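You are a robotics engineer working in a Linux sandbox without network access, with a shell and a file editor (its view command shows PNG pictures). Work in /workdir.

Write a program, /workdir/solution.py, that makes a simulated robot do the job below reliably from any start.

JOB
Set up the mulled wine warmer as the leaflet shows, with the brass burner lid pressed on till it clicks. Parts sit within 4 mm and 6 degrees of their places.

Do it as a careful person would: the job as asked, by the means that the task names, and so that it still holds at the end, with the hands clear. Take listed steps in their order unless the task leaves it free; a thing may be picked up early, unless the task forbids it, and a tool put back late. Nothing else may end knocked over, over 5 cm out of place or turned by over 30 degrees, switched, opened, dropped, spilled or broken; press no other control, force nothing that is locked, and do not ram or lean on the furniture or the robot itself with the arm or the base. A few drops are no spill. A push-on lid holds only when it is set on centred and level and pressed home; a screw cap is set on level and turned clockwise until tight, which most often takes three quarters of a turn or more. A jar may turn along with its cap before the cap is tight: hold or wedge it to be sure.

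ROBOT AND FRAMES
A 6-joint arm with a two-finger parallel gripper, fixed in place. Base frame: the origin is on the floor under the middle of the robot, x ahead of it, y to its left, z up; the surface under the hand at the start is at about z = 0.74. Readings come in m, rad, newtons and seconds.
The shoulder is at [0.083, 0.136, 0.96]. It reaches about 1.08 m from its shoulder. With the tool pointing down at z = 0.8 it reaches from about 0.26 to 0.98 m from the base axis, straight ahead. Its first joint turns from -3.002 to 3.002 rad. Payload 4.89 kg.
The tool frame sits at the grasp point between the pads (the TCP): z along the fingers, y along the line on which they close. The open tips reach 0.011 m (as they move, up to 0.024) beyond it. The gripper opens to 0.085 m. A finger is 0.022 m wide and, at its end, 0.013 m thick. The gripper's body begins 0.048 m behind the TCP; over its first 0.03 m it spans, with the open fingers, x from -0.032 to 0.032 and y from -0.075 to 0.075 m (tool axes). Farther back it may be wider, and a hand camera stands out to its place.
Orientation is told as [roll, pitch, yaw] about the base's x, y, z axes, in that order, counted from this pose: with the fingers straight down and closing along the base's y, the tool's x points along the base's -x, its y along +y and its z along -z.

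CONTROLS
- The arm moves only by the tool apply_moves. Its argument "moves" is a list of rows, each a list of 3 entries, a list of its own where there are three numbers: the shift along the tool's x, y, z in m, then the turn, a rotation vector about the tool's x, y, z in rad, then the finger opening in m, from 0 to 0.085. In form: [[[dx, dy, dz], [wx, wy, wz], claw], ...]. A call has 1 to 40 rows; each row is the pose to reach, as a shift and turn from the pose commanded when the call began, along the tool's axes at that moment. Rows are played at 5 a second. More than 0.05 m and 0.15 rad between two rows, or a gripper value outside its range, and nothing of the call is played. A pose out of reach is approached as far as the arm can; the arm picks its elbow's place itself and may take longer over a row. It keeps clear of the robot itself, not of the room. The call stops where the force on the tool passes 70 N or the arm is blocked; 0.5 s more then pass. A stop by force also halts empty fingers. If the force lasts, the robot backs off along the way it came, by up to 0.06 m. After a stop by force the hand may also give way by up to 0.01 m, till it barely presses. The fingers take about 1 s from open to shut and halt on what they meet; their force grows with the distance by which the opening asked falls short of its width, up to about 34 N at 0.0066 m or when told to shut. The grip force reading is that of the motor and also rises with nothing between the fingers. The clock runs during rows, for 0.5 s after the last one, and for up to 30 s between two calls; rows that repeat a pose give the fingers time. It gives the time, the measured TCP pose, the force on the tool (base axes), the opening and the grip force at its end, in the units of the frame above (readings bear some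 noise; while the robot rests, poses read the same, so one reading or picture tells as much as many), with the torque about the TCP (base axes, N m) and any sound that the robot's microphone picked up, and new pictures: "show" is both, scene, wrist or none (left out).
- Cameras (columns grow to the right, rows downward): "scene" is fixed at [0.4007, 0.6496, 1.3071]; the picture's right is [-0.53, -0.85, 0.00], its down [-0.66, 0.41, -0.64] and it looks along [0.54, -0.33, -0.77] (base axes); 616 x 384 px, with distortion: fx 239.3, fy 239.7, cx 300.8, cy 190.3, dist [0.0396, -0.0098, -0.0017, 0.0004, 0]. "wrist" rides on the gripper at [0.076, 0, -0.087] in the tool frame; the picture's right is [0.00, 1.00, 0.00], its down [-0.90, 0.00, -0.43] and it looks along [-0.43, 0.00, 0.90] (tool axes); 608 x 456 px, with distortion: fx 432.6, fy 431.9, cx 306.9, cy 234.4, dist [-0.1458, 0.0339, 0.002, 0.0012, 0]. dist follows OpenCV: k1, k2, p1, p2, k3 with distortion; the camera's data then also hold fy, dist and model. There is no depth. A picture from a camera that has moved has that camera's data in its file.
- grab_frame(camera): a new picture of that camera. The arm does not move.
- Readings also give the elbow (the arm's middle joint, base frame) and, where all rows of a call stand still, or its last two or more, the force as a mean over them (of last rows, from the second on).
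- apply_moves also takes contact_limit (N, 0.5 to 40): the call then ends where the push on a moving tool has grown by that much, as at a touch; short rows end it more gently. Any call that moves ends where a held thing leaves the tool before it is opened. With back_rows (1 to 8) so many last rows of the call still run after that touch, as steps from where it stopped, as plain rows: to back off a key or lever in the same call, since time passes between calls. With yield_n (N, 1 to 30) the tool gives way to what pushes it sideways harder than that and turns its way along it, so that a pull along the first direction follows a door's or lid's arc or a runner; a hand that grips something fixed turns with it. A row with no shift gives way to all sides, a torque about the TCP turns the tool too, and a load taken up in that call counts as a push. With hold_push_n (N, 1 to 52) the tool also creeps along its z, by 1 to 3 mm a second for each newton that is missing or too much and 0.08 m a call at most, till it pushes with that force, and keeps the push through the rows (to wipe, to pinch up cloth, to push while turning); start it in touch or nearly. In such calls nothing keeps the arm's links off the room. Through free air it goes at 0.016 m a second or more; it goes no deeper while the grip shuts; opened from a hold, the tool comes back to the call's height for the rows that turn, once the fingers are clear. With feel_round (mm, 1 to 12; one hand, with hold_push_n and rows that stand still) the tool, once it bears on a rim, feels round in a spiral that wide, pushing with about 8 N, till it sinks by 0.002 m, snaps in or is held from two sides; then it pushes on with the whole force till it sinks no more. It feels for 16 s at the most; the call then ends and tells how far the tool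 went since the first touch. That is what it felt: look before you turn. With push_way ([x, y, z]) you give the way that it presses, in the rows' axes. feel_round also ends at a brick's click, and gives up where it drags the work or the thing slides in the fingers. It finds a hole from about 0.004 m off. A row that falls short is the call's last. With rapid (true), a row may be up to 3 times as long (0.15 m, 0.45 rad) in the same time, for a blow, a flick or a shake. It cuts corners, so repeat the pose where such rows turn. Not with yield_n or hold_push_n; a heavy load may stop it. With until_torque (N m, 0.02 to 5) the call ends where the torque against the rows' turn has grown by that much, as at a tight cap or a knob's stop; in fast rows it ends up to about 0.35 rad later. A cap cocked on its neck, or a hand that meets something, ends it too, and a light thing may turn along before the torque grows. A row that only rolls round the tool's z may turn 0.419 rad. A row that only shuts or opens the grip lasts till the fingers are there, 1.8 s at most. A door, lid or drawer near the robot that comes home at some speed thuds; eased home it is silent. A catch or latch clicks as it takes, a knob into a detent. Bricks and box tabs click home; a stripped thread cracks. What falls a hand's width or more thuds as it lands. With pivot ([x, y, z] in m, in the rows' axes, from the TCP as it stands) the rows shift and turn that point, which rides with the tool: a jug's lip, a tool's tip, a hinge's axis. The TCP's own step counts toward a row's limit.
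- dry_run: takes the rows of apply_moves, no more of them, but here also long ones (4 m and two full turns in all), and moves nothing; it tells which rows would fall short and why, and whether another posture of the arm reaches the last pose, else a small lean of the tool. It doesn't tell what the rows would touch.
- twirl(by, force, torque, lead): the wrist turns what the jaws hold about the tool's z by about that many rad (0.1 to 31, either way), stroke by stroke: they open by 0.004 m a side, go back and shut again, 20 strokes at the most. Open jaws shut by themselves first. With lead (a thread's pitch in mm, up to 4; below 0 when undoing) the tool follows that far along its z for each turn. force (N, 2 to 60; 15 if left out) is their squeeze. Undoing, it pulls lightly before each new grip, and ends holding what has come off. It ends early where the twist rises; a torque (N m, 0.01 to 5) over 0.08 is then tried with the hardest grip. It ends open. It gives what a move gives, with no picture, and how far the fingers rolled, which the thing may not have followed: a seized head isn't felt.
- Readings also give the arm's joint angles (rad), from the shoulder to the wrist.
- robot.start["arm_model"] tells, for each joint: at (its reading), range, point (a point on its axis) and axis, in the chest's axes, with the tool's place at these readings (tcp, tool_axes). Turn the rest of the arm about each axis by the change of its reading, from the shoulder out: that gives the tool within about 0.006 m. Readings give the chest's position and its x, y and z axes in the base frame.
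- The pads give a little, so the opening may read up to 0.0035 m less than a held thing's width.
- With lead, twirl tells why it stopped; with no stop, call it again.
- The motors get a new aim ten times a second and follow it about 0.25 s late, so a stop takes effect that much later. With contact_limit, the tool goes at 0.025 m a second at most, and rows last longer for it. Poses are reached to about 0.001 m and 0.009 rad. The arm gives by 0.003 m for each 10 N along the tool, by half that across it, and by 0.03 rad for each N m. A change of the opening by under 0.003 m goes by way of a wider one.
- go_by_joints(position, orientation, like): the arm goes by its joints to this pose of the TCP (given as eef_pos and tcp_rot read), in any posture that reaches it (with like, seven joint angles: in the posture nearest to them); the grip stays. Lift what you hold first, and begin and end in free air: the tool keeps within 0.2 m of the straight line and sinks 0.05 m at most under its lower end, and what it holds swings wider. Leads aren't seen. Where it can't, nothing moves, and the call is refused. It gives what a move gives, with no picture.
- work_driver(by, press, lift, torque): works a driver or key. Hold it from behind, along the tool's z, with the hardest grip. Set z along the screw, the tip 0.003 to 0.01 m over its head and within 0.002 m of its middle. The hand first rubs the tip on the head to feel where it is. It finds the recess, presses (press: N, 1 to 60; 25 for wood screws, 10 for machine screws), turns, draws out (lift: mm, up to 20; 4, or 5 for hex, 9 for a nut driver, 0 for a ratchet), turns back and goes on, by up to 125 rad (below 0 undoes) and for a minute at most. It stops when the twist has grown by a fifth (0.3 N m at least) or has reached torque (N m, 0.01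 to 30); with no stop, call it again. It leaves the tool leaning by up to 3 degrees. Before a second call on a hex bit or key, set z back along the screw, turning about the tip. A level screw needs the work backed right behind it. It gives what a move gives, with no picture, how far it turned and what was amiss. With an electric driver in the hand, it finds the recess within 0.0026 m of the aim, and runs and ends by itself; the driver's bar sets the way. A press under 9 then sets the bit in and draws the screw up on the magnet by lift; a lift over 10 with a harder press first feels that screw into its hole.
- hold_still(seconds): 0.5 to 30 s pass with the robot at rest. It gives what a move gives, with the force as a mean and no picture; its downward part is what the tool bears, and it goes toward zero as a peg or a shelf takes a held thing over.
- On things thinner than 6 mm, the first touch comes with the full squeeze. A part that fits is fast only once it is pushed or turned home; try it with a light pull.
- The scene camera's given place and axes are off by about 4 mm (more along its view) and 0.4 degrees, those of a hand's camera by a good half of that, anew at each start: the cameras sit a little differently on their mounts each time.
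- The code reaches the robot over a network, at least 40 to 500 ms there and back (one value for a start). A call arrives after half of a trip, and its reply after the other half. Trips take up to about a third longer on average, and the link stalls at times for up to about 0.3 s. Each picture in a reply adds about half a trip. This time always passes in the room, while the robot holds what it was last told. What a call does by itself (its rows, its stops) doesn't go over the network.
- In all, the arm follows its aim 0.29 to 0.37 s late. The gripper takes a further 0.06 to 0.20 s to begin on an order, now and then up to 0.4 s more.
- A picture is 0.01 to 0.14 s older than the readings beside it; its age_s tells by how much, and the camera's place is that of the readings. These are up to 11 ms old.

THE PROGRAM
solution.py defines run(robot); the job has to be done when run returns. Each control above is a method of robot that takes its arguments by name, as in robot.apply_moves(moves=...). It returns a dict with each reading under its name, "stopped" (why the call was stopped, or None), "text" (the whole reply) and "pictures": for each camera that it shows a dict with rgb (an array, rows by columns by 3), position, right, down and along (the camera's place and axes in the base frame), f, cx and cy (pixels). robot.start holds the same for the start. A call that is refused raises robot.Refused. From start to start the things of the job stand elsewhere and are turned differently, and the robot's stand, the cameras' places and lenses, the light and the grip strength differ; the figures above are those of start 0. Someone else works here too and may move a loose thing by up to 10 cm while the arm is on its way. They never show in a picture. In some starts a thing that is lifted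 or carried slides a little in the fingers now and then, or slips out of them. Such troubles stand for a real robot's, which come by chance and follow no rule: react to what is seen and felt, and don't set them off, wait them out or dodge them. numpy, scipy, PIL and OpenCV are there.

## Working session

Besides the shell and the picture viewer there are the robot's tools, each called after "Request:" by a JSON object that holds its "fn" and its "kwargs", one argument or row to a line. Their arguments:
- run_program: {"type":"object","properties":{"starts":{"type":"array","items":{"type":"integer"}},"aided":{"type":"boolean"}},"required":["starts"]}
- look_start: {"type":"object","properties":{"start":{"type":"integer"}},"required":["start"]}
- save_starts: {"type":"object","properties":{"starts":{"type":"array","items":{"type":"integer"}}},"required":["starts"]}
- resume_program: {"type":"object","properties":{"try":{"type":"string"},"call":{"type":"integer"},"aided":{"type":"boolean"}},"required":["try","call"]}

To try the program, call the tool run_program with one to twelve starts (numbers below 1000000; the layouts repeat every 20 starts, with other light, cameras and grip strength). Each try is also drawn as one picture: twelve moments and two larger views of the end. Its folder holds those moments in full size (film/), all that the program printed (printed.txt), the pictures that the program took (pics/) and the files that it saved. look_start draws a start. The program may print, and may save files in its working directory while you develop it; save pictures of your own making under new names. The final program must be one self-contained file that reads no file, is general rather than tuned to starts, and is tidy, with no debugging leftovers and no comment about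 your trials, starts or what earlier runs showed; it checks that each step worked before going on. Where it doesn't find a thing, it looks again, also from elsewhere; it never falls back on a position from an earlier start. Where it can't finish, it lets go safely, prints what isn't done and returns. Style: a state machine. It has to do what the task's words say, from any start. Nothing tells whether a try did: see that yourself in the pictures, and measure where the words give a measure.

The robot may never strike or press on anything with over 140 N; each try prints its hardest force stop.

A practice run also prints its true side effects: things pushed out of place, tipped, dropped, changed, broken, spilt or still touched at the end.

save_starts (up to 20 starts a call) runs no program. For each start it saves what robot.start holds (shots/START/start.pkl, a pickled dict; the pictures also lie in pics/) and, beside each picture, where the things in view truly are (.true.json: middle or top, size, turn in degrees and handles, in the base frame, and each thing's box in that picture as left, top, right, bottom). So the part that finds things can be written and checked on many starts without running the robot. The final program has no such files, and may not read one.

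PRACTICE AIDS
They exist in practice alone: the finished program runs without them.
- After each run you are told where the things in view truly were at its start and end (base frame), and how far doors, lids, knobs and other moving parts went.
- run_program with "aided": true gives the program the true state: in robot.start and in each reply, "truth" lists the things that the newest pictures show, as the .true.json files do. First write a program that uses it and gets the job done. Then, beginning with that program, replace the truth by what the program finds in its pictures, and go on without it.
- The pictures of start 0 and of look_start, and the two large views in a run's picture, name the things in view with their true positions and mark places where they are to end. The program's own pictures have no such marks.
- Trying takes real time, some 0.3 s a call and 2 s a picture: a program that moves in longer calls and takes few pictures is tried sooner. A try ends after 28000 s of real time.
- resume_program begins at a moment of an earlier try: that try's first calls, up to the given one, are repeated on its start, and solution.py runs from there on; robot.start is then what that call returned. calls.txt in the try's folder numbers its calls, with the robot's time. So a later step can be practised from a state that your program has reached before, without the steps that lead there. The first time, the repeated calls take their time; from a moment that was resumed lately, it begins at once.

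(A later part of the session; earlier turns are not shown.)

View /workdir/pics/v4.png

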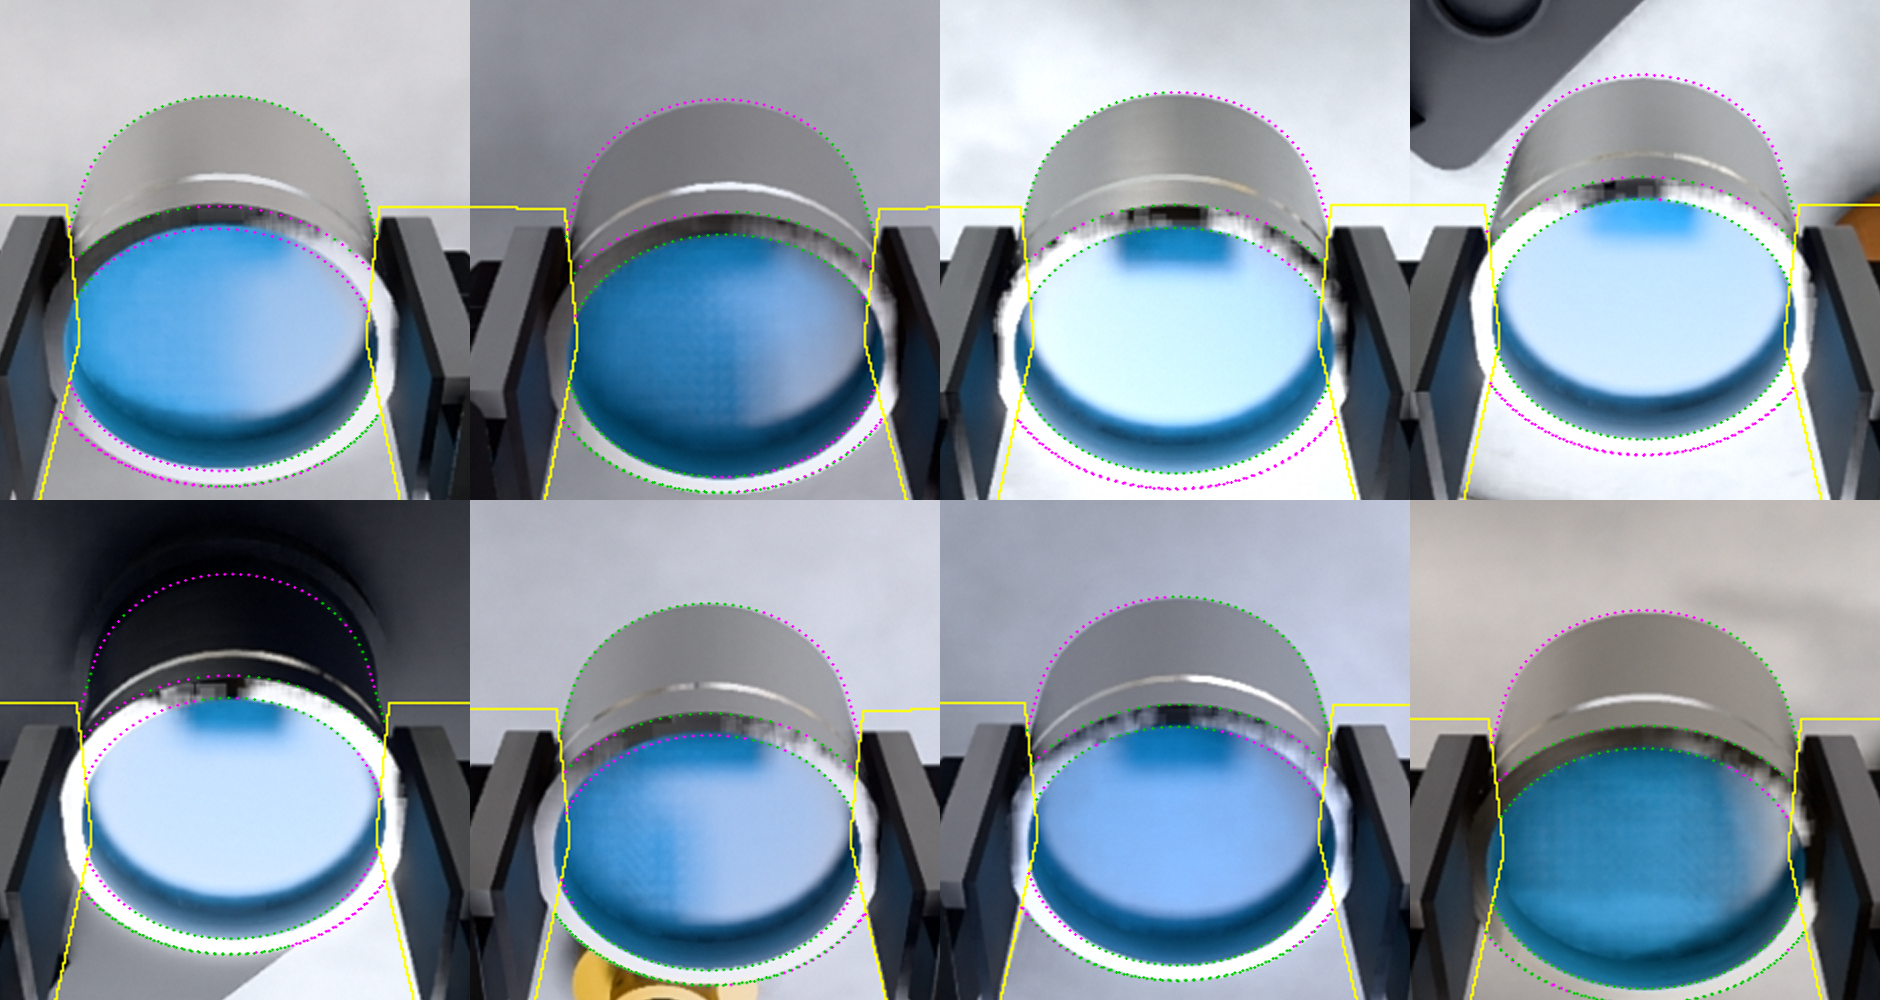

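```bash
cd /workdir && wc -l src/*.py dev/tail.py && cat build.sh && cat src/a_base.py src/b_arm.py
```

```text
   97 src/a_base.py
  154 src/b_arm.py
  136 src/c_shapes.py
  329 src/d_vision.py
   57 src/e_finder.py
  127 src/f_plan.py
  442 src/g_job.py
   57 dev/tail.py
 1399 total
#!/bin/sh
cd /workdir; if [ "$1" = final ]; then cat src/[a-g]_*.py > solution.py; else cat src/[a-g]_*.py dev/tail.py > solution.py; fi
python3 -m py_compile solution.py
"""Sets up the mulled wine warmer in the order that its leaflet gives.

The fuel cup goes into the stand's ring, the burner lid is pressed onto the cup,
the kettle hangs in the forks, the spice basket goes into the kettle, the cradle
lies across the kettle and the sugar loaf stands in the cradle.

Things are found by fitting models of their shapes to the pictures. A state
machine (class Job) takes each part through look, grasp, carry, seat and check.
Lengths are in metres, angles in radians, poses are 4 x 4 matrices.
"""
from copy import copy
from dataclasses import dataclass, field

import cv2
import numpy as np
from scipy.ndimage import map_coordinates, maximum_filter
from scipy.spatial.transform import Rotation

TABLE = 0.74
OPEN = 0.085
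UP = np.array([0.0, 0.0, 1.0])
FINGERS_DOWN = np.diag([-1.0, 1.0, -1.0])


# ---------------------------------------------------------------- poses

def rigid(position=(0, 0, 0), rotation=None):
    pose = np.eye(4)
    pose[:3, 3] = position
    if rotation is not None:
        pose[:3, :3] = rotation
    return pose


def turn(vector):
    return cv2.Rodrigues(np.array(vector, float))[0]


def rotvec(rotation):
    return Rotation.from_matrix(rotation).as_rotvec()


def level(position, yaw=0.0):
    return rigid(position, turn(yaw * UP))


def hand_at(position, yaw, lean=0.0):
    """The tool pointing down, its camera looking toward yaw; lean lifts the view."""
    return rigid(position, turn(yaw * UP) @ turn([0, -lean, 0]) @ FINGERS_DOWN)


def shifted(pose, by):
    return rigid(by) @ pose


def moved(pose, six):
    """A pose shifted along, and turned about, the base's axes."""
    return rigid(place(pose) + six[:3], turn(six[3:6]) @ pose[:3, :3])


def inverse(pose):
    return rigid(-pose[:3, :3].T @ pose[:3, 3], pose[:3, :3].T)


def apply(pose, points):
    return points @ pose[:3, :3].T + pose[:3, 3]


def place(pose):
    return pose[:3, 3].copy()


def yaw_of(pose):
    return np.arctan2(-pose[0, 1], pose[1, 1])


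def tilt_of(pose):
    return np.arccos(np.clip(pose[2, 2], -1, 1))


def wrap(angle, period=2 * np.pi):
    return (angle + period / 2) % period - period / 2


def bearing(point):
    return np.arctan2(point[1], point[0])


def heading(yaw):
    return np.array([np.cos(yaw), np.sin(yaw), 0.0])


def apart(a, b):
    """Distance between points, seen from above."""
    return np.linalg.norm(np.subtract(a, b)[..., :2], axis=-1)


# ---------------------------------------------------------------- the arm

ARM_AXIS = np.array([0.06, 0.0, 0.96])      # the first joint's axis, at the shoulder's height
ARM_LENGTH = 0.817                          # upper arm and forearm together


def arm_bearing(point):
    """Direction of the arm's plane with the wrist at a point: the wrist is offset from it."""
    return bearing(point - ARM_AXIS) - np.arcsin(0.134 / max(apart(point, ARM_AXIS), 0.2))


def wrist_roll(pose):
    return wrap(yaw_of(pose) - arm_bearing(place(pose)))


def wrist_joints(pose):
    """The middles of the wrist's three housings, from the hand to the forearm."""
    last = place(pose) - 0.242 * pose[:3, 2]
    left = heading(arm_bearing(last) + np.pi / 2)
    back = np.cross(left, pose[:3, 2])
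    middle = last + 0.1 * back / np.linalg.norm(back)
    return last, middle, middle - 0.127 * left


def stretch(pose):
    """How far the arm is stretched out; 1 with the elbow straight."""
    return np.linalg.norm(wrist_joints(pose)[2] - ARM_AXIS) / ARM_LENGTH


def cramp(pose):
    """How much too near to the robot the hand or the wrist is."""
    return max(0.0, 0.24 - apart(place(pose), ARM_AXIS), 0.225 - apart(wrist_joints(pose)[1], ARM_AXIS))


def reachable(pose):
    return stretch(pose) < 0.985 and not cramp(pose)


def within_reach(pose):
    """The pose, moved toward or away from the robot if the arm needs that."""
    outward = heading(bearing(place(pose) - ARM_AXIS))
    for _ in range(5):
        pose = shifted(pose, outward * (cramp(pose) - max(0.0, stretch(pose) - 0.985) * ARM_LENGTH))
    return pose


def path(start, goal, step=0.035, swing=0.13):
    """Poses along a straight line; the wrist rolls the way that stays inside its range."""
    yaws = [arm_bearing(place(pose)) + wrist_roll(pose) for pose in (start, goal)]
    leans = [turn(-yaw * UP) @ pose[:3, :3] for yaw, pose in zip(yaws, (start, goal))]
    lean = rotvec(leans[1] @ leans[0].T)
    shift, spin = place(goal) - place(start), yaws[1] - yaws[0]
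    count = max(1, int(np.ceil(max(np.linalg.norm(shift) / step,
                                   np.hypot(spin, np.linalg.norm(lean)) / swing))))
    return [rigid(place(start) + t * shift, turn((yaws[0] + t * spin) * UP) @ turn(t * lean) @ leans[0])
            for t in np.arange(1, count + 1) / count]


def through(start, corners, *steps):
    """Poses along straight lines from one corner to the next."""
    poses = [start]
    for corner in corners:
        if np.abs(corner - poses[-1]).max() > 1e-4:
            poses += path(poses[-1], corner, *steps)
    return poses[1:] or poses


class Arm:
    """Moves the tool to poses in the base frame and keeps track of the commanded pose."""

    ROWS = 40

    def __init__(self, robot):
        self.robot = robot
        self.reading = robot.start
        self.aim = self.pose
        self.claw = OPEN
        self.heard = ""

    @property
    def pose(self):
        rotation = Rotation.from_euler("xyz", self.reading["tcp_rot"]).as_matrix()
        return rigid(self.reading["eef_pos"], rotation @ FINGERS_DOWN)

    @property
    def opening(self):
        return self.reading["opening"]

    def rows(self, poses):
        steps = [inverse(self.aim) @ pose for pose in poses]
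        return [[place(s).tolist(), rotvec(s[:3, :3]).tolist(), float(self.claw)] for s in steps]

    def play(self, poses, **options):
        """Plays the poses; tells whether the tool got to the last one without a stop."""
        for first in range(0, len(poses), self.ROWS):
            chunk = poses[first:first + self.ROWS]
            self.reading = self.robot.apply_moves(moves=self.rows(chunk), **options)
            self.heard += str(self.reading.get("heard", ""))
            self.aim = chunk[-1]
            if self.reading["stopped"] or np.linalg.norm(place(self.aim) - place(self.pose)) > 0.015:
                self.aim = self.pose
                return False
        return True

    def move(self, goal, step=0.035, **options):
        poses = path(self.aim, goal, step)
        return self.play(poses + poses[-1:], **options)

    def land(self, goal, **options):
        """Moves to a pose and corrects what the readings show to be left over."""
        done = self.move(goal, **options)
        for _ in range(4):
            shift, spin = place(goal) - place(self.pose), rotvec(goal[:3, :3] @ self.pose[:3, :3].T)
            if not done or (np.abs(shift).max() < 0.0005 and np.abs(spin).max() < 0.005):
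                break
            done = self.move(moved(self.aim, 0.8 * np.concatenate([shift, spin])))
        return done

    def lift(self, height, step=0.02, **options):
        return self.move(shifted(self.aim, height * UP), step, **options)

    def grip(self, claw):
        self.claw = claw
        return self.play([self.aim] * 2)


    def unload(self):
        """Eases off a downward push."""
        for _ in range(6):
            push = self.reading["ft_force"][2]
            if push > 2.5:
                self.lift(0.00025 * push + 0.0005, 0.004)
            self.aim = self.pose

    def take_posture(self, base, shoulder, elbow):
        """Goes to these angles of the first three joints, with the fingers down."""
        like, model = [base, shoulder, 0.0, elbow, shoulder + elbow, np.pi / 2, 0.0], self.robot.start["arm_model"]
        pose = rigid(self.reading["chest position"], np.transpose(self.reading["chest axes"]))
        for point, axis, angle in zip(model["point"], model["axis"], np.subtract(like, model["at"])):
            pose = pose @ rigid(point, turn(angle * np.array(axis))) @ inverse(rigid(point))
        self.reading = self.robot.go_by_joints(position=apply(pose, np.array(model["tcp"])).tolist(),
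                                               orientation=[0.0, 0.0, wrap(base)], like=like)
        self.aim = self.pose

    def unfold(self):
        """Swings an arm that is bent over backward up, over and round to face its work."""
        base, shoulder = self.reading["joint angles"][:2]
        if shoulder < -0.8:
            facing = float(np.clip(arm_bearing(place(self.pose)), -1.1, 1.1))
            self.take_posture(base, -1.3, 1.1)
            for angle in np.linspace(base, facing, 3):
                self.take_posture(float(angle), -0.1, 1.1)
            self.take_posture(facing, -0.1, 1.55)
```

```bash
cd /workdir && cat src/c_shapes.py src/d_vision.py
```

```text
# ---------------------------------------------------------------- shapes
# A shape's frame is at the middle of its underside, z up, x along its length.

def circle(radius, z, count=40):
    angles = np.arange(count) * 2 * np.pi / count
    return np.column_stack([radius * np.cos(angles), radius * np.sin(angles), np.full(count, z)])


def lathe(*profile):
    """A convex round body from (radius, z) pairs."""
    return np.vstack([circle(radius, z, 48) for radius, z in profile])


def box(xs, ys, zs):
    return np.array([[x, y, z] for x in xs for y in ys for z in zs], float)


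def both_ends(points):
    return [points, points * [-1, -1, 1]]


def rim(radius, z, count=240):
    """An edge is an array of points, each followed by its tangent and its contrast."""
    points = circle(radius, z, count)
    return np.column_stack([points, np.cross(UP, points) / radius, np.zeros(count)])


def ridge(start, end, contrast=0, count=24):
    start, end = np.array(start, float), np.array(end, float)
    points = start + np.outer((np.arange(count) + 0.5) / count, end - start)
    return np.hstack([points, np.tile([*(end - start) / np.linalg.norm(end - start), contrast], (count, 1))])


@dataclass(eq=False)
class Shape:
    pieces: list                                    # convex bodies, as their corners
    edges: list = field(default_factory=list)       # edges that show inside the outline
    paint: list = field(default_factory=list)       # (colour, points that have it)
    period: float = 0.0                             # turn after which it looks the same; 0: round
    core: "Shape" = None                            # what looks the same at any turn
    core_offset: float = 0.006                      # how far the core may be found from the middle
    contrast: int = 0                               # -1: darker than what is around it

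    @property
    def corners(self):
        return np.vstack(self.pieces)


def make_stand():
    plate = np.vstack([circle(radius, z, 24) + [x, y, 0] for radius, z in ((0.0198, 0), (0.0198, 0.009), (0.019, 0.01))
                       for x in (-0.08, 0.08) for y in (-0.04, 0.04)])
    pieces, thickness = [plate], (0.0793, 0.0847)
    for outline in ([(0.0258, 0.01), (0.0136, 0.0495)], [(0.0136, 0.0495), (0.0136, 0.1257)],
                    [(0.0136, 0.1257), (0.0207, 0.1423), (0.0207, 0.15)]):
        pieces += both_ends(np.vstack([box(thickness, (-y, y), [z]) for y, z in outline]))
    prong = [(0.0133, 0.15), (0.0207, 0.15), (0.0207, 0.17), (0.017, 0.17), (0.0133, 0.162)]
    for side in (-1, 1):
        pieces += both_ends(np.vstack([box(thickness, [side * y], [z]) for y, z in prong]))
    dark = ("dark", np.vstack([circle(0.05, 0.01, 12), circle(0.036, 0.01, 8)]))
    core = Shape([], paint=[dark, ("light", circle(0.125, 0.0, 16))])
    return Shape(pieces, paint=[dark], period=np.pi, core=core, core_offset=0.04, contrast=-1)


def make_kettle():
    body = lathe((0.055, 0.0), (0.059, 0.004), (0.06, 0.08))
    arm = box((0.059, 0.088), (-0.012, 0.012), (0.077, 0.08))
    block = np.vstack([box((0.0874, 0.1197), (-0.0114, 0.0114), (0.074, 0.0868)),
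                       box((0.0897, 0.1174), (-0.0136, 0.0136), (0.074, 0.0868)),
                       box((0.0897, 0.1174), (-0.0114, 0.0114), (0.0717, 0.089))])
    lip = rim(0.058, 0.08, 600)
    sides = [ridge((end * 0.061, y, 0.08), (end * 0.083, y, 0.08), count=60) for end in (-1, 1) for y in (-0.012, 0.012)]
    wall = circle(0.059, 0.08, 24)
    handles = both_ends(np.vstack([box((0.066, 0.074), (-0.005, 0.005), [0.08]),
                                   box((0.097, 0.11), (-0.005, 0.005), [0.089])]))
    return Shape([body, *both_ends(arm), *both_ends(block)], [lip, rim(0.06, 0.08, 600), *sides],
                 [("warm", np.vstack([wall, *handles]))], np.pi, Shape([body], [lip], [("copper", wall)]), 0.009)


def make_cradle():
    ring = lathe((0.0269, 0.0), (0.0276, 0.0173))
    strip = box((-0.0853, 0.0853), (-0.0117, 0.0117), (0.0, 0.0033))
    rims = [rim(0.0275, 0.017), rim(0.0238, 0.016)]
    steel = ("plain", circle(0.014, 0.003, 8))
    slots = [ridge((x + side * 0.0014, -0.013, 0.0037), (x + side * 0.0014, 0.013, 0.0037), side)
             for x in (-0.012, 0.0, 0.012) for side in (-1, 1)]
    return Shape([ring, strip], rims + slots, [steel], np.pi, Shape([ring], rims, [steel]))


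def on_leaflet(points):
    """Points given across and up the leaflet's face, which leans back."""
    across, up = np.array(points, float).T
    return np.column_stack([across - 0.134, up * 0.5, up * 0.866])


def make_leaflet():
    """Its frame is on its lower edge, under the dark picture "from above"."""
    board = on_leaflet([(x, y) for x in (-0.21, 0.21) for y in (0.0, 0.305)])
    foot = box((-0.344, 0.076), (0.0, 0.193), [0.0])
    frame = [ridge(*on_leaflet(ends)) for ends in (
        [(0.09, 0.02), (0.178, 0.02)], [(0.09, 0.079), (0.178, 0.079)],
        [(0.084, 0.024), (0.084, 0.04)], [(0.184, 0.024), (0.184, 0.04)])]
    ink = on_leaflet([(x, y) for x in (0.092, 0.176) for y in (0.028, 0.036, 0.064, 0.072)]
                     + [(-0.016, 0.028), (0.016, 0.025), (-0.154, 0.209), (-0.122, 0.2)])
    paper = on_leaflet([(x, y) for x in (-0.18, -0.09, -0.05, 0.05) for y in (0.025, 0.05, 0.07)])
    pot = on_leaflet([(-0.006, 0.047), (0.006, 0.047), (-0.137, 0.137)])
    core = Shape([], paint=[("dark", circle(0.042, 0.043, 16)), ("light", circle(0.075, 0.043, 12))])
    return Shape([np.vstack([board, foot])], frame, [("dark", ink), ("light", paper), ("copper", pot)],
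                 2 * np.pi, core, 0.04)


SHAPES = {
    "stand": make_stand(),
    "leaflet": make_leaflet(),
    "kettle": make_kettle(),
    "cup": Shape([lathe((0.0225, 0.0), (0.0242, 0.0015), (0.0242, 0.0344))],
                 [rim(0.024, 0.0344), rim(0.0208, 0.0344)], [("blue", circle(0.012, 0.032, 8))]),
    "lid": Shape([lathe((0.0274, 0.0), (0.0274, 0.0104)), lathe((0.016, 0.01), (0.016, 0.022))],
                 [rim(0.0107, 0.0224)], [("brass", circle(0.022, 0.01, 12))]),
    "basket": Shape([lathe((0.0186, 0.0), (0.0194, 0.005), (0.0194, 0.05)), lathe((0.02, 0.05), (0.02, 0.0583))],
                    [rim(0.0168, 0.0583)],
                    [("copper", circle(0.011, 0.055, 10)), ("plain", circle(0.0205, 0.058, 12))]),
    "cradle": make_cradle(),
    "loaf": Shape([lathe((0.021, 0.0), (0.0228, 0.002), (0.0202, 0.05), (0.013, 0.092), (0.0046, 0.102))],
                  paint=[("smooth", np.outer((0.01, 0.03, 0.05, 0.07, 0.085), UP))]),
}


def finger_pieces(opening):
    """The two fingers with their links, in the tool's frame."""
    half = opening / 2
    tip = 0.024 - 0.013 * (opening / OPEN) ** 2.3
    pad = box((-0.0115, 0.0115), (half, half + 0.014), (tip - 0.04, tip))
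    link = box((-0.02, 0.02), (half, half + 0.036), (tip - 0.06, tip - 0.036))
    return both_ends(pad) + both_ends(link)


# ---------------------------------------------------------------- pictures

def ramp(value, low, high):
    return np.clip((value - low) / (high - low), 0, 1).astype(np.float32)


def nudge(six):
    return rigid(six[:3], turn(six[3:6]))


class View:
    """A picture with its camera. mount is how far the camera sits from its stated place."""

    DIRECTIONS = 12

    def __init__(self, picture, mount=None, hand=None, opening=OPEN):
        axes = np.column_stack([picture["right"], picture["down"], picture["along"]])
        self.stated = rigid(picture["position"], Rotation.from_matrix(axes).as_matrix())
        self.mount = np.zeros(6) if mount is None else mount
        self.hand = hand
        self.focal = np.array([picture["f"], picture.get("fy", picture["f"])])
        self.centre = np.array([picture["cx"], picture["cy"]])
        self.dist = np.array(picture.get("dist", np.zeros(5)), float)
        self.rgb = np.asarray(picture["rgb"])[:, :, :3]
        self.size = np.array(self.rgb.shape[1::-1])
        self.blocked = np.zeros(self.rgb.shape[:2], np.uint8)
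        if hand is not None:
            self.block([apply(hand, piece) for piece in finger_pieces(opening)])
        smooth = cv2.GaussianBlur(self.rgb.astype(np.float32), (0, 0), 0.8)
        self.slope = np.stack([cv2.Sobel(smooth, cv2.CV_32F, 1 - k, k, ksize=3) / 8 for k in (0, 1)], -1)
        steepness = np.sqrt((self.slope ** 2).sum((2, 3)))
        self.noise = max(0.5, np.median(steepness[(self.blocked == 0) & (self.rgb.min(2) < 250)]))
        self.maps = {}

    @property
    def pose(self):
        return self.stated @ nudge(self.mount)

    def from_hand(self):
        """The same picture with the tool's frame in place of the base's."""
        view = copy(self)
        view.stated, view.hand = inverse(self.hand) @ self.stated, np.eye(4)
        return view

    def flat(self, points, pose=None):
        """Undistorted picture coordinates of points, and their depth."""
        local = apply(inverse(self.pose if pose is None else pose), points)
        return local[..., :2] / np.maximum(local[..., 2:], 0.005), local[..., 2]

    def project(self, points, pose=None):
        flat, _ = self.flat(points, pose)
        x, y = flat[..., 0], flat[..., 1]
        k1, k2, p1, p2, k3 = self.dist
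        r = np.minimum(x * x + y * y, 3.0)
        gain = 1 + r * (k1 + r * (k2 + r * k3))
        return self.centre + self.focal * np.stack([x * gain + 2 * p1 * x * y + p2 * (r + 2 * x * x),
                                                    y * gain + 2 * p2 * x * y + p1 * (r + 2 * y * y)], -1)

    def on_plane(self, pixels, z):
        """Where the pixels' rays meet a level plane; far off where they don't."""
        matrix = np.array([[self.focal[0], 0, self.centre[0]], [0, self.focal[1], self.centre[1]], [0, 0, 1]])
        flat = cv2.undistortPoints(pixels.reshape(-1, 1, 2).astype(float), matrix, self.dist)[:, 0]
        rays = np.column_stack([flat, np.ones(len(flat))]) @ self.pose[:3, :3].T
        return place(self.pose) + rays * (z - self.pose[2, 3]) / np.minimum(rays[:, 2:], -0.01)

    def mask(self, pieces):
        mask = np.zeros_like(self.blocked)
        for piece in pieces:
            if self.flat(piece)[1].max() > 0.02:
                pixels = np.clip(self.project(piece), -3000, 3000).round().astype(np.int32)
                cv2.fillConvexPoly(mask, cv2.convexHull(pixels), 1)
        return mask

    def block(self, pieces):
        """Marks what these bodies hide."""
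        self.blocked |= cv2.dilate(self.mask(pieces), np.ones((7, 7), np.uint8))

    def index(self, pixels):
        """Rows and columns of pixels, and which of them can be seen."""
        whole = np.clip(pixels, 0, self.size - 1).round().astype(int)
        inside = ((pixels > 2) & (pixels < self.size - 3)).all(-1)
        return whole[..., 1], whole[..., 0], inside & (self.blocked[whole[..., 1], whole[..., 0]] == 0)

    def colour(self, name):
        """For each pixel, from 0 to 1, how much it has this colour."""
        if name not in self.maps:
            rgb = cv2.GaussianBlur(self.rgb.astype(np.float32), (0, 0), 0.7)
            grey = rgb.mean(2)
            white = np.median(rgb[grey >= np.percentile(grey, 55)], axis=0)
            hue, saturation, value = cv2.split(cv2.cvtColor(rgb / white, cv2.COLOR_RGB2HSV))
            tinted = ramp(saturation, 0.22, 0.4) * ramp(value, 0.08, 0.16)
            light = ramp(value, 0.42, 0.58)
            edges = cv2.GaussianBlur(np.sqrt((self.slope ** 2).sum((2, 3))), (0, 0), 1.5)
            self.maps.update(
                dark=(1 - light) * (1 - tinted * ramp(saturation, 0.4, 0.6)),
                light=light * (1 - tinted),
                plain=1 - ramp(saturation, 0.35, 0.55),
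                smooth=ramp(value, 0.5, 0.7) * (1 - tinted) * (1 - ramp(edges - self.noise, 6, 14)),
                blue=ramp(saturation, 0.1, 0.25) * ramp(abs(hue - 205), 35, 20) * ramp(value, 0.2, 0.35),
                warm=ramp(saturation, 0.15, 0.35) * ramp(abs(hue - 33), 35, 27),
                brass=tinted * ramp(abs(hue - 46), 16, 10),
                copper=tinted * ramp(abs(wrap(hue - 20, 360)), 22, 15))
        return self.maps[name]

    def edge_maps(self, slack):
        """For each direction and pixel, from 0 to 1: is an edge that faces this way near?"""
        if slack not in self.maps:
            gx, gy = self.slope[..., 0], self.slope[..., 1]
            xx, yy, xy = (gx * gx).sum(2), (gy * gy).sum(2), (gx * gy).sum(2)
            steep, facing = np.sqrt(xx + yy), 0.5 * np.arctan2(2 * xy, xx - yy)
            steep = np.maximum(steep - 0.7 * cv2.GaussianBlur(steep, (0, 0), 3) - self.noise, 0)
            strength = steep / (steep + 1.5 * self.noise + 0.5)
            disc = cv2.getStructuringElement(cv2.MORPH_ELLIPSE, (2 * slack + 1,) * 2)
            maps = np.stack([
                cv2.dilate(strength * np.maximum(np.cos(2 * (facing - k * np.pi / self.DIRECTIONS)), 0) ** 2, disc)
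                for k in range(self.DIRECTIONS)])
            self.maps[slack] = maps - 0.5 * np.roll(maps, self.DIRECTIONS // 2, axis=0)
        return self.maps[slack]

    def nearest_edges(self, pixels, normals, reach, contrast):
        """How far along each normal the likeliest edge lies, and whether there is one."""
        steps = np.arange(-reach - 0.5, reach + 0.75, 0.5)
        along = (pixels[:, None] + normals[:, None] * steps[:, None]).astype(np.float32)
        slope = np.stack([cv2.remap(np.ascontiguousarray(self.slope[..., k]), along[..., 0], along[..., 1],
                                    cv2.INTER_CUBIC, borderMode=cv2.BORDER_REPLICATE) for k in (0, 1)], -1)
        across = np.einsum("nsck,nk->nsc", slope, normals)
        steep = np.linalg.norm(across, axis=2)
        askew = np.linalg.norm(np.einsum("nsck,nk->nsc", slope, normals[:, ::-1] * [1, -1]), axis=2)
        middle = steep[:, 1:-1]
        peak = (middle >= steep[:, 2:]) & (middle > steep[:, :-2]) & (middle > 2.2 * self.noise)
        peak &= (askew[:, 1:-1] < 0.6 * middle) & (contrast[:, None] * across.sum(2)[:, 1:-1] <= 0)
        merit = peak * np.sqrt(middle) * np.exp(-0.5 * (steps[1:-1] / (0.6 * reach)) ** 2)
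        best, each = merit.argmax(1) + 1, np.arange(len(pixels))
        before, at, after = (steep[each, best + k] for k in (-1, 0, 1))
        offset = steps[best] + 0.25 * (before - after) / np.minimum(before - 2 * at + after, -1e-6)
        return offset, merit.max(1) > 0


def trace(view, shape, pose, spacing=4.0):
    """The shape's outline and inner edges as this view has them.

    Gives points in the shape's frame, their pixels, their normals in the picture
    (outward on the outline) and the contrast to be expected at each.
    """
    hulls = []
    for piece in shape.pieces:
        flat = view.flat(apply(pose, piece))[0] * view.focal
        order = cv2.convexHull(flat.astype(np.float32), returnPoints=False)[:, 0]
        if len(order) > 2:
            hulls.append((piece[order], flat[order]))
    runs = []
    for corners, flat in hulls:
        sides = np.roll(corners, -1, 0) - corners
        lengths = np.linalg.norm(np.roll(flat, -1, 0) - flat, axis=1)
        ends = np.cumsum(lengths)
        marks = np.arange(spacing / 2, ends[-1], max(spacing, ends[-1] / 400))
        side = np.searchsorted(ends, marks)
        points = corners[side] + sides[side] * (1 - (ends[side] - marks) / lengths[side])[:, None]
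        seen = view.flat(apply(pose, points))[0] * view.focal
        free = np.ones(len(points), bool)
        for _, other in hulls:
            if other is not flat:
                way = np.roll(other, -1, 0) - other
                way /= np.linalg.norm(way, axis=1, keepdims=True) + 1e-9
                to = seen[:, None] - other
                free &= (way[:, 0] * to[..., 1] - way[:, 1] * to[..., 0]).min(1) < -0.7
        tangents = sides[side] / np.linalg.norm(sides[side], axis=1, keepdims=True)
        runs.append(np.column_stack([points, tangents, np.full(len(points), shape.contrast)])[free])
    for edge in shape.edges:
        pitch = np.linalg.norm(np.diff(view.flat(apply(pose, edge[:, :3]))[0] * view.focal, axis=0), axis=1).mean()
        runs.append(edge[::max(1, round(spacing / max(pitch, 0.01)))])
    runs = np.vstack(runs + [np.zeros((0, 7))])
    pixels = view.project(apply(pose, runs[:, :3]))
    way = view.project(apply(pose, runs[:, :3] + 1e-4 * runs[:, 3:6])) - pixels
    normals = way[:, ::-1] * [1, -1] / (np.linalg.norm(way, axis=1, keepdims=True) + 1e-12)
    return runs[:, :3], pixels, normals, runs[:, 6]


def seen_mean(values, seen):
    """Mean over the last axis of what can be seen; less where under 70 % can."""
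    return (values * seen).sum(-1) / np.maximum(seen.sum(-1), 0.7 * seen.shape[-1])


def paint_scores(view, shape, pose, shifts):
    scores = []
    for name, points in shape.paint:
        rows, columns, seen = view.index(view.project(apply(pose, points) + shifts[:, None]))
        scores.append(seen_mean(view.colour(name)[rows, columns], seen))
    return np.prod(np.maximum(scores, 0.02), axis=0) ** (1 / len(scores))


def scan(view, shape, pose, shifts, slack, most=70):
    """How well edges and colours agree with the shape at each shift from a pose."""
    paint = paint_scores(view, shape, pose, shifts)
    points, _, normals, _ = trace(view, shape, pose)
    if not len(points):
        return paint
    keep = np.linspace(0, len(points) - 1, min(most, len(points))).astype(int)
    facing = np.round(np.arctan2(normals[keep, 1], normals[keep, 0]) / np.pi * View.DIRECTIONS).astype(int)
    likely = paint > 0.25
    rows, columns, seen = view.index(view.project(apply(pose, points[keep]) + shifts[likely, None]))
    scores = np.zeros(len(shifts))
    scores[likely] = seen_mean(view.edge_maps(slack)[facing % View.DIRECTIONS, rows, columns], seen)
    return scores * (0.3 + 0.7 * paint)


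def grid(reach, step):
    ticks = np.arange(-round(reach / step), round(reach / step) + 1) * step
    return box(ticks, ticks, [0.0])


def pixel_size(view, point):
    return np.linalg.norm(point - place(view.pose)) / view.focal[0]


def search_near(view, shape, pose, reach, swing=np.pi):
    """The best pose within a reach and a turn about the vertical from a given one."""
    pixel = pixel_size(view, place(pose))
    step = max(2.5 * pixel, reach / 9)
    slack = int(np.clip(round(0.6 * step / pixel), 1, 6))
    shifts, yaws = grid(reach, step), [0.0]
    if shape.period:
        swing = min(swing, shape.period / 2)
        yaw_step = np.clip(1.6 * step / np.abs(shape.corners[:, 0]).max(), 0.03, 0.15)
        yaws = np.arange(-swing, swing + 1e-6, yaw_step)
    best = (-1.0, pose)
    for yaw in yaws:
        turned = rigid(place(pose), turn(yaw * UP) @ pose[:3, :3])
        scores = scan(view, shape, turned, shifts, slack)
        if scores.max() > best[0]:
            best = (scores.max(), shifted(turned, shifts[scores.argmax()]))
    return best[1]


def candidates(view, shape, z, allowed, count):
    """The likeliest places in the whole picture for a shape that stands at height z."""
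    core, stride, tile = shape.core or shape, 3, 24
    columns, rows = np.meshgrid(*[np.arange(0, size, stride) for size in view.size])
    places = view.on_plane(np.stack([columns, rows], -1), z).reshape(*rows.shape, 3)
    usable = allowed(places) & (np.linalg.norm(places - place(view.pose), axis=2) < 1.6)
    scores = np.zeros(rows.shape)
    for top in range(0, rows.shape[0], tile):
        for left in range(0, rows.shape[1], tile):
            part = np.s_[top:top + tile, left:left + tile]
            spots = places[part][usable[part]]
            if len(spots):
                middle = spots.mean(0)
                scores[part][usable[part]] = scan(view, core, level(middle), spots - middle, 2, 50)
    found = []
    peaks = (scores == maximum_filter(scores, 5)) & (scores > 0.1)
    for score, spot in sorted(zip(scores[peaks], places[peaks]), key=lambda peak: -peak[0]):
        if all(apart(spot, other) > max(0.02, shape.core_offset) for _, other in found):
            found.append((score, spot))
            if len(found) == count:
                break
    return found


ON_TABLE = (0.02, 0.02, 1e-5, 1e-5, 1e-5, 0.3)
MOUNT_SPREAD = np.array([0.002, 0.002, 0.004, 0.005, 0.005, 0.005])


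def fit(items, spread=ON_TABLE, reaches=(5, 3, 2, 2), mount=None):
    """Refines the poses of (shape, pose, views) items on the edges in their views.

    spread is how far each pose may be off (shift, turn). With mount, the place of
    the camera that took the views is refined too.
    """
    spreads = np.concatenate([spread] * len(items) + [MOUNT_SPREAD] * (mount is not None))
    values = np.zeros(len(spreads))
    if mount is not None:
        values[-6:] = mount

    def misses(values, matches):
        result = []
        for number, view, points, targets, normals in matches:
            camera = view.pose if mount is None else view.stated @ nudge(values[-6:])
            pose = moved(items[number][1], values[6 * number:])
            result.append(((view.project(apply(pose, points), camera) - targets) * normals).sum(1))
        return np.concatenate(result)

    for reach in reaches:
        matches = []
        for number, (shape, pose, views) in enumerate(items):
            for view in views:
                points, pixels, normals, contrast = trace(view, shape, moved(pose, values[6 * number:]))
                seen = np.flatnonzero(view.index(pixels)[2])
                if len(seen):
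                    offset, found = view.nearest_edges(pixels[seen], normals[seen], reach, contrast[seen])
                    seen, offset = seen[found], offset[found, None]
                    matches.append((number, view, points[seen], pixels[seen] + offset * normals[seen], normals[seen]))
        if not matches:
            break
        miss = misses(values, matches)
        slopes = np.column_stack([(misses(values + 1e-5 * unit, matches) - miss) / 1e-5 * size
                                  for unit, size in zip(np.eye(len(values)), spreads)])
        change = np.zeros(len(values))
        for width in reach * np.array([1.0, 0.5, 0.3, 0.25, 0.25]):
            weights = 0.5 / (1 + ((miss + slopes @ change) / width) ** 2)
            change = -np.linalg.solve(slopes.T @ (slopes * weights[:, None]) + np.eye(len(values)),
                                      slopes.T @ (weights * miss) + values / spreads)
        values += change * spreads
        if mount is not None:
            mount[:] = values[-6:]
    return [moved(pose, values[6 * number:]) for number, (_, pose, _) in enumerate(items)]


def agreement(view, shape, pose):
    """The share of the shape's edges that the view bears out, less for wrong colours,
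    and from 0 to 1 whether enough of them are in sight."""
    _, pixels, normals, contrast = trace(view, shape, pose)
    seen = view.index(pixels)[2]
    if seen.sum() < 12:
        return 0.0, 0.0
    offset, found = view.nearest_edges(pixels[seen], normals[seen], 2, contrast[seen])
    edges = (found * ramp(abs(offset), 1.6, 0.7)).mean()
    for name, points in shape.paint:
        rows, columns, shown = view.index(view.project(apply(pose, points)))
        edges *= ramp(view.colour(name)[rows, columns][shown].mean(), 0.0, 0.6) if shown.any() else 0.8
    return edges, max(ramp(seen.mean(), 0.05, 0.3), ramp(seen.sum(), 50, 150))


def offset_seen(view, shape, pose, other):
    """By how many pixels the edges in sight differ between two poses of a shape."""
    points, pixels, normals, _ = trace(view, shape, pose)
    misses = ((view.project(apply(other, points)) - pixels) * normals).sum(1)[view.index(pixels)[2]]
    return np.percentile(abs(misses), 85) if len(misses) else 0.0
```

```bash
cd /workdir && cat src/e_finder.py src/f_plan.py
```

```text
# ---------------------------------------------------------------- finding things

@dataclass
class Sighting:
    pose: np.ndarray
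    score: float = 0.0


def settle(shape, pose, views, spread=ON_TABLE, reaches=(5, 3, 2, 2)):
    """Fits a shape from a guess and scores it on the two views that show it best."""
    pose, = fit([(shape, pose, views)], spread, reaches)
    rated = [agreement(view, shape, pose) for view in views]
    scores = sorted((score * enough for score, enough in rated if enough), reverse=True)
    return Sighting(pose, float(np.mean(scores[:2])) if scores else 0.0)


def travelled(name, before, after):
    """How far a thing has gone between two poses, at its middle or at its ends."""
    period = SHAPES[name].period
    spin = abs(wrap(yaw_of(after) - yaw_of(before), period)) if period else 0.0
    return max(apart(place(before), place(after)), 0.1 * spin)


def best_of(sightings, enough):
    """The first sighting that is good enough, else the best one."""
    best = None
    for sighting in sightings:
        if best is None or sighting.score > best.score:
            best = sighting
        if best.score >= enough:
            break
    return best


def sightings_in(views, shape, allowed, facing=None, count=4):
    """Fits a shape at the likely places on the table in these views, the likeliest first."""
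    lists = [candidates(view, shape, TABLE, allowed, count) for view in views]
    spots = sorted(((rank, -score, number, tuple(spot)) for number, found in enumerate(lists)
                    for rank, (score, spot) in enumerate(found)))
    for _, _, number, spot in spots:
        view = views[number]
        if facing is None:
            pose = search_near(view, shape, level(spot), shape.core_offset)
        else:
            pose = search_near(view, shape, level(spot, bearing(spot - facing) - np.pi / 2), shape.core_offset, 1.4)
        first = settle(shape, pose, [view])
        if first.score > 0.3 and allowed(place(first.pose)):
            yield settle(shape, first.pose, views, reaches=(4, 2, 2))


def sightings_near(view, shape, pose):
    """Fits a shape where it was last, then in wider and wider circles round that place."""
    yield settle(shape, pose, [view])
    yield settle(shape, search_near(view, shape, pose, 0.02, 0.3), [view])
    yield from sightings_in([view], shape, lambda spots: apart(spots, place(pose)) < 0.16)


# ---------------------------------------------------------------- room to move

WAYS = np.vstack([circle(np.cos(up), np.sin(up), 120) for up in np.radians([-60, -30, 0, 30, 60])] + [UP, -UP])
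PAD = 0.011     # the pads pinch this far beyond the tool's origin
HOUSING = lathe((0.035, -0.055), (0.06, -0.03), (0.06, 0.03), (0.035, 0.055))[::4]
HAND = [box((-0.013, 0.013), (-0.076, 0.076), (-0.1, -0.024)),
        lathe((0.039, -0.048), (0.039, -0.2))[::3],
        box((0.03, 0.097), (-0.016, 0.016), (-0.12, -0.077)),
        box((-0.061, -0.03), (-0.025, 0.025), (-0.12, -0.074))]


def bodies(name, pose):
    return [apply(pose, piece) for piece in SHAPES[name].pieces]


def hand_bodies(pose, opening):
    """The hand and the wrist; with no opening given, without the fingers."""
    fingers = [] if opening is None else finger_pieces(opening)
    return [apply(pose, piece) for piece in fingers + HAND] + [HOUSING + joint for joint in wrist_joints(pose)]


class Room:
    """Things that stand about, each convex piece as how far it reaches in many directions."""

    def __init__(self, poses):
        self.extents = np.array([(body @ WAYS.T).max(0) for name, pose in poses.items()
                                 for body in bodies(name, pose)]).reshape(-1, len(WAYS))

    def gap(self, pose, opening, load=()):
        """The least distance from these things to the hand and the pieces that it holds."""
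        moving = hand_bodies(pose, opening) + [apply(pose, piece) for piece in load]
        lows = np.array([(body @ WAYS.T).min(0) for body in moving])
        return (lows[:, None] - self.extents).max(2).min(initial=1.0)

    def route(self, start, goal, opening, load, lowest):
        """The lowest way up, across and down that keeps clear, and its least gap."""
        wanted = min(0.03, *(self.gap(pose, opening, load) - 0.002 for pose in (start, goal)))
        best = (-1.0, None)
        for height in max(start[2, 3], goal[2, 3], lowest) + np.arange(7) * 0.04:
            corners = [shifted(pose, (height - pose[2, 3]) * UP) for pose in (start, goal)]
            poses = through(start, [within_reach(pose) for pose in through(start, corners + [goal])], 0.045, 0.145)
            gap = min(self.gap(pose, opening, load) for pose in poses)
            if gap > best[0]:
                best = (gap, poses)
            if gap >= wanted:
                break
        return best


def backed(pose, by):
    """The hand drawn back along its fingers."""
    return pose @ rigid([0, 0, -by])


def awkwardness(pose, gap):
    """What speaks against a pose of the hand: little room, a far roll, a stretched arm."""
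    return (40 * max(0.0, 0.025 - gap) + 100 * max(0.0, 0.008 - gap) + 0.06 * wrist_roll(pose) ** 2
            + 10 * max(0.0, stretch(pose) - 0.95))


@dataclass
class Step:
    """One step of the leaflet."""
    part: str
    task: str
    base: str           # what the part rests on
    rise: float         # its underside over that of its base
    entry: float        # how far over its seat it still touches nothing
    height: float       # the pinch over its underside
    width: float        # the opening with the part held
    lean: float         # how far the hand may lean at the seat
    touch: float = 3.5  # the push that tells of the seat, in newtons

    @property
    def wide(self):
        return self.width + 0.024

    @property
    def loose(self):
        return self.width + 0.014

    @property
    def turns(self):
        """The turns about the vertical at which the part may be set down."""
        return np.arange(0, 2 * np.pi - 0.01, SHAPES[self.part].period or np.pi / 24)

    @property
    def probes(self):
        """Offsets from the seat at which to try it, one after the other."""
        shifts = [rigid(0.0015 * heading(way)) for way in np.radians([0, 180, 60, 240, 120, 300])]
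        turns = [level(0 * UP, yaw) for yaw in (0.02, -0.02) if SHAPES[self.part].period]
        return [np.eye(4), *shifts, *turns]

    @property
    def level(self):
        """The height of its underside over the table, once in its place."""
        return self.rise + sum(step.level for step in STEPS if step.part == self.base)

    def grasps(self, pose):
        """Poses of the hand that would grasp the part, each with what speaks against it."""
        for lean in (0.0, 0.15, -0.15, 0.3, -0.3, 0.45, -0.45, 0.6, -0.6):
            for yaw in np.radians(np.arange(0, 360, 15)):
                for side, cost in self.pinches(wrap(yaw, np.pi)):
                    pinch = (self.height + 0.008 * abs(lean)) * UP + side * heading(yaw + np.pi / 2)
                    yield pose @ backed(hand_at(pinch, yaw, lean), PAD), cost + 2 * abs(lean) + (abs(lean) > self.lean + 0.01)

    def pinches(self, askew):
        """How far beside its middle the part may be pinched by a hand turned this much from its length.

        The kettle is pinched at its wall, best with a handle between the fingers and the camera.
        """
        if self.part == "kettle":
            return [(side, abs(askew - np.sign(side) * np.pi / 4)) for side in (-0.059, 0.059) if abs(askew) < 0.8]
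        if self.part == "cradle":
            return [(0.0, 0.6 * abs(askew))] if abs(askew) < 0.55 else []
        return [(0.0, 0.0)]


STEPS = [
    Step("cup", "the fuel cup in the stand's ring", "stand", 0.010, 0.011, 0.024, 0.0475, 0.15),
    Step("lid", "the burner lid pressed onto the cup", "cup", 0.028, 0.011, 0.025, 0.031, 0.1),
    Step("kettle", "the kettle in the forks", "stand", 0.073, 0.028, 0.063, 0.0048, 0.3, 6.0),
    Step("basket", "the spice basket in the kettle's ring", "kettle", 0.004, 0.011, 0.053, 0.040, 0.45),
    Step("cradle", "the sugar cradle across the kettle", "kettle", 0.080, 0.022, 0.014, 0.0547, 0.6),
    Step("loaf", "the sugar loaf in the cradle", "cradle", 0.003, 0.019, 0.061, 0.039, 0.6),
]
```

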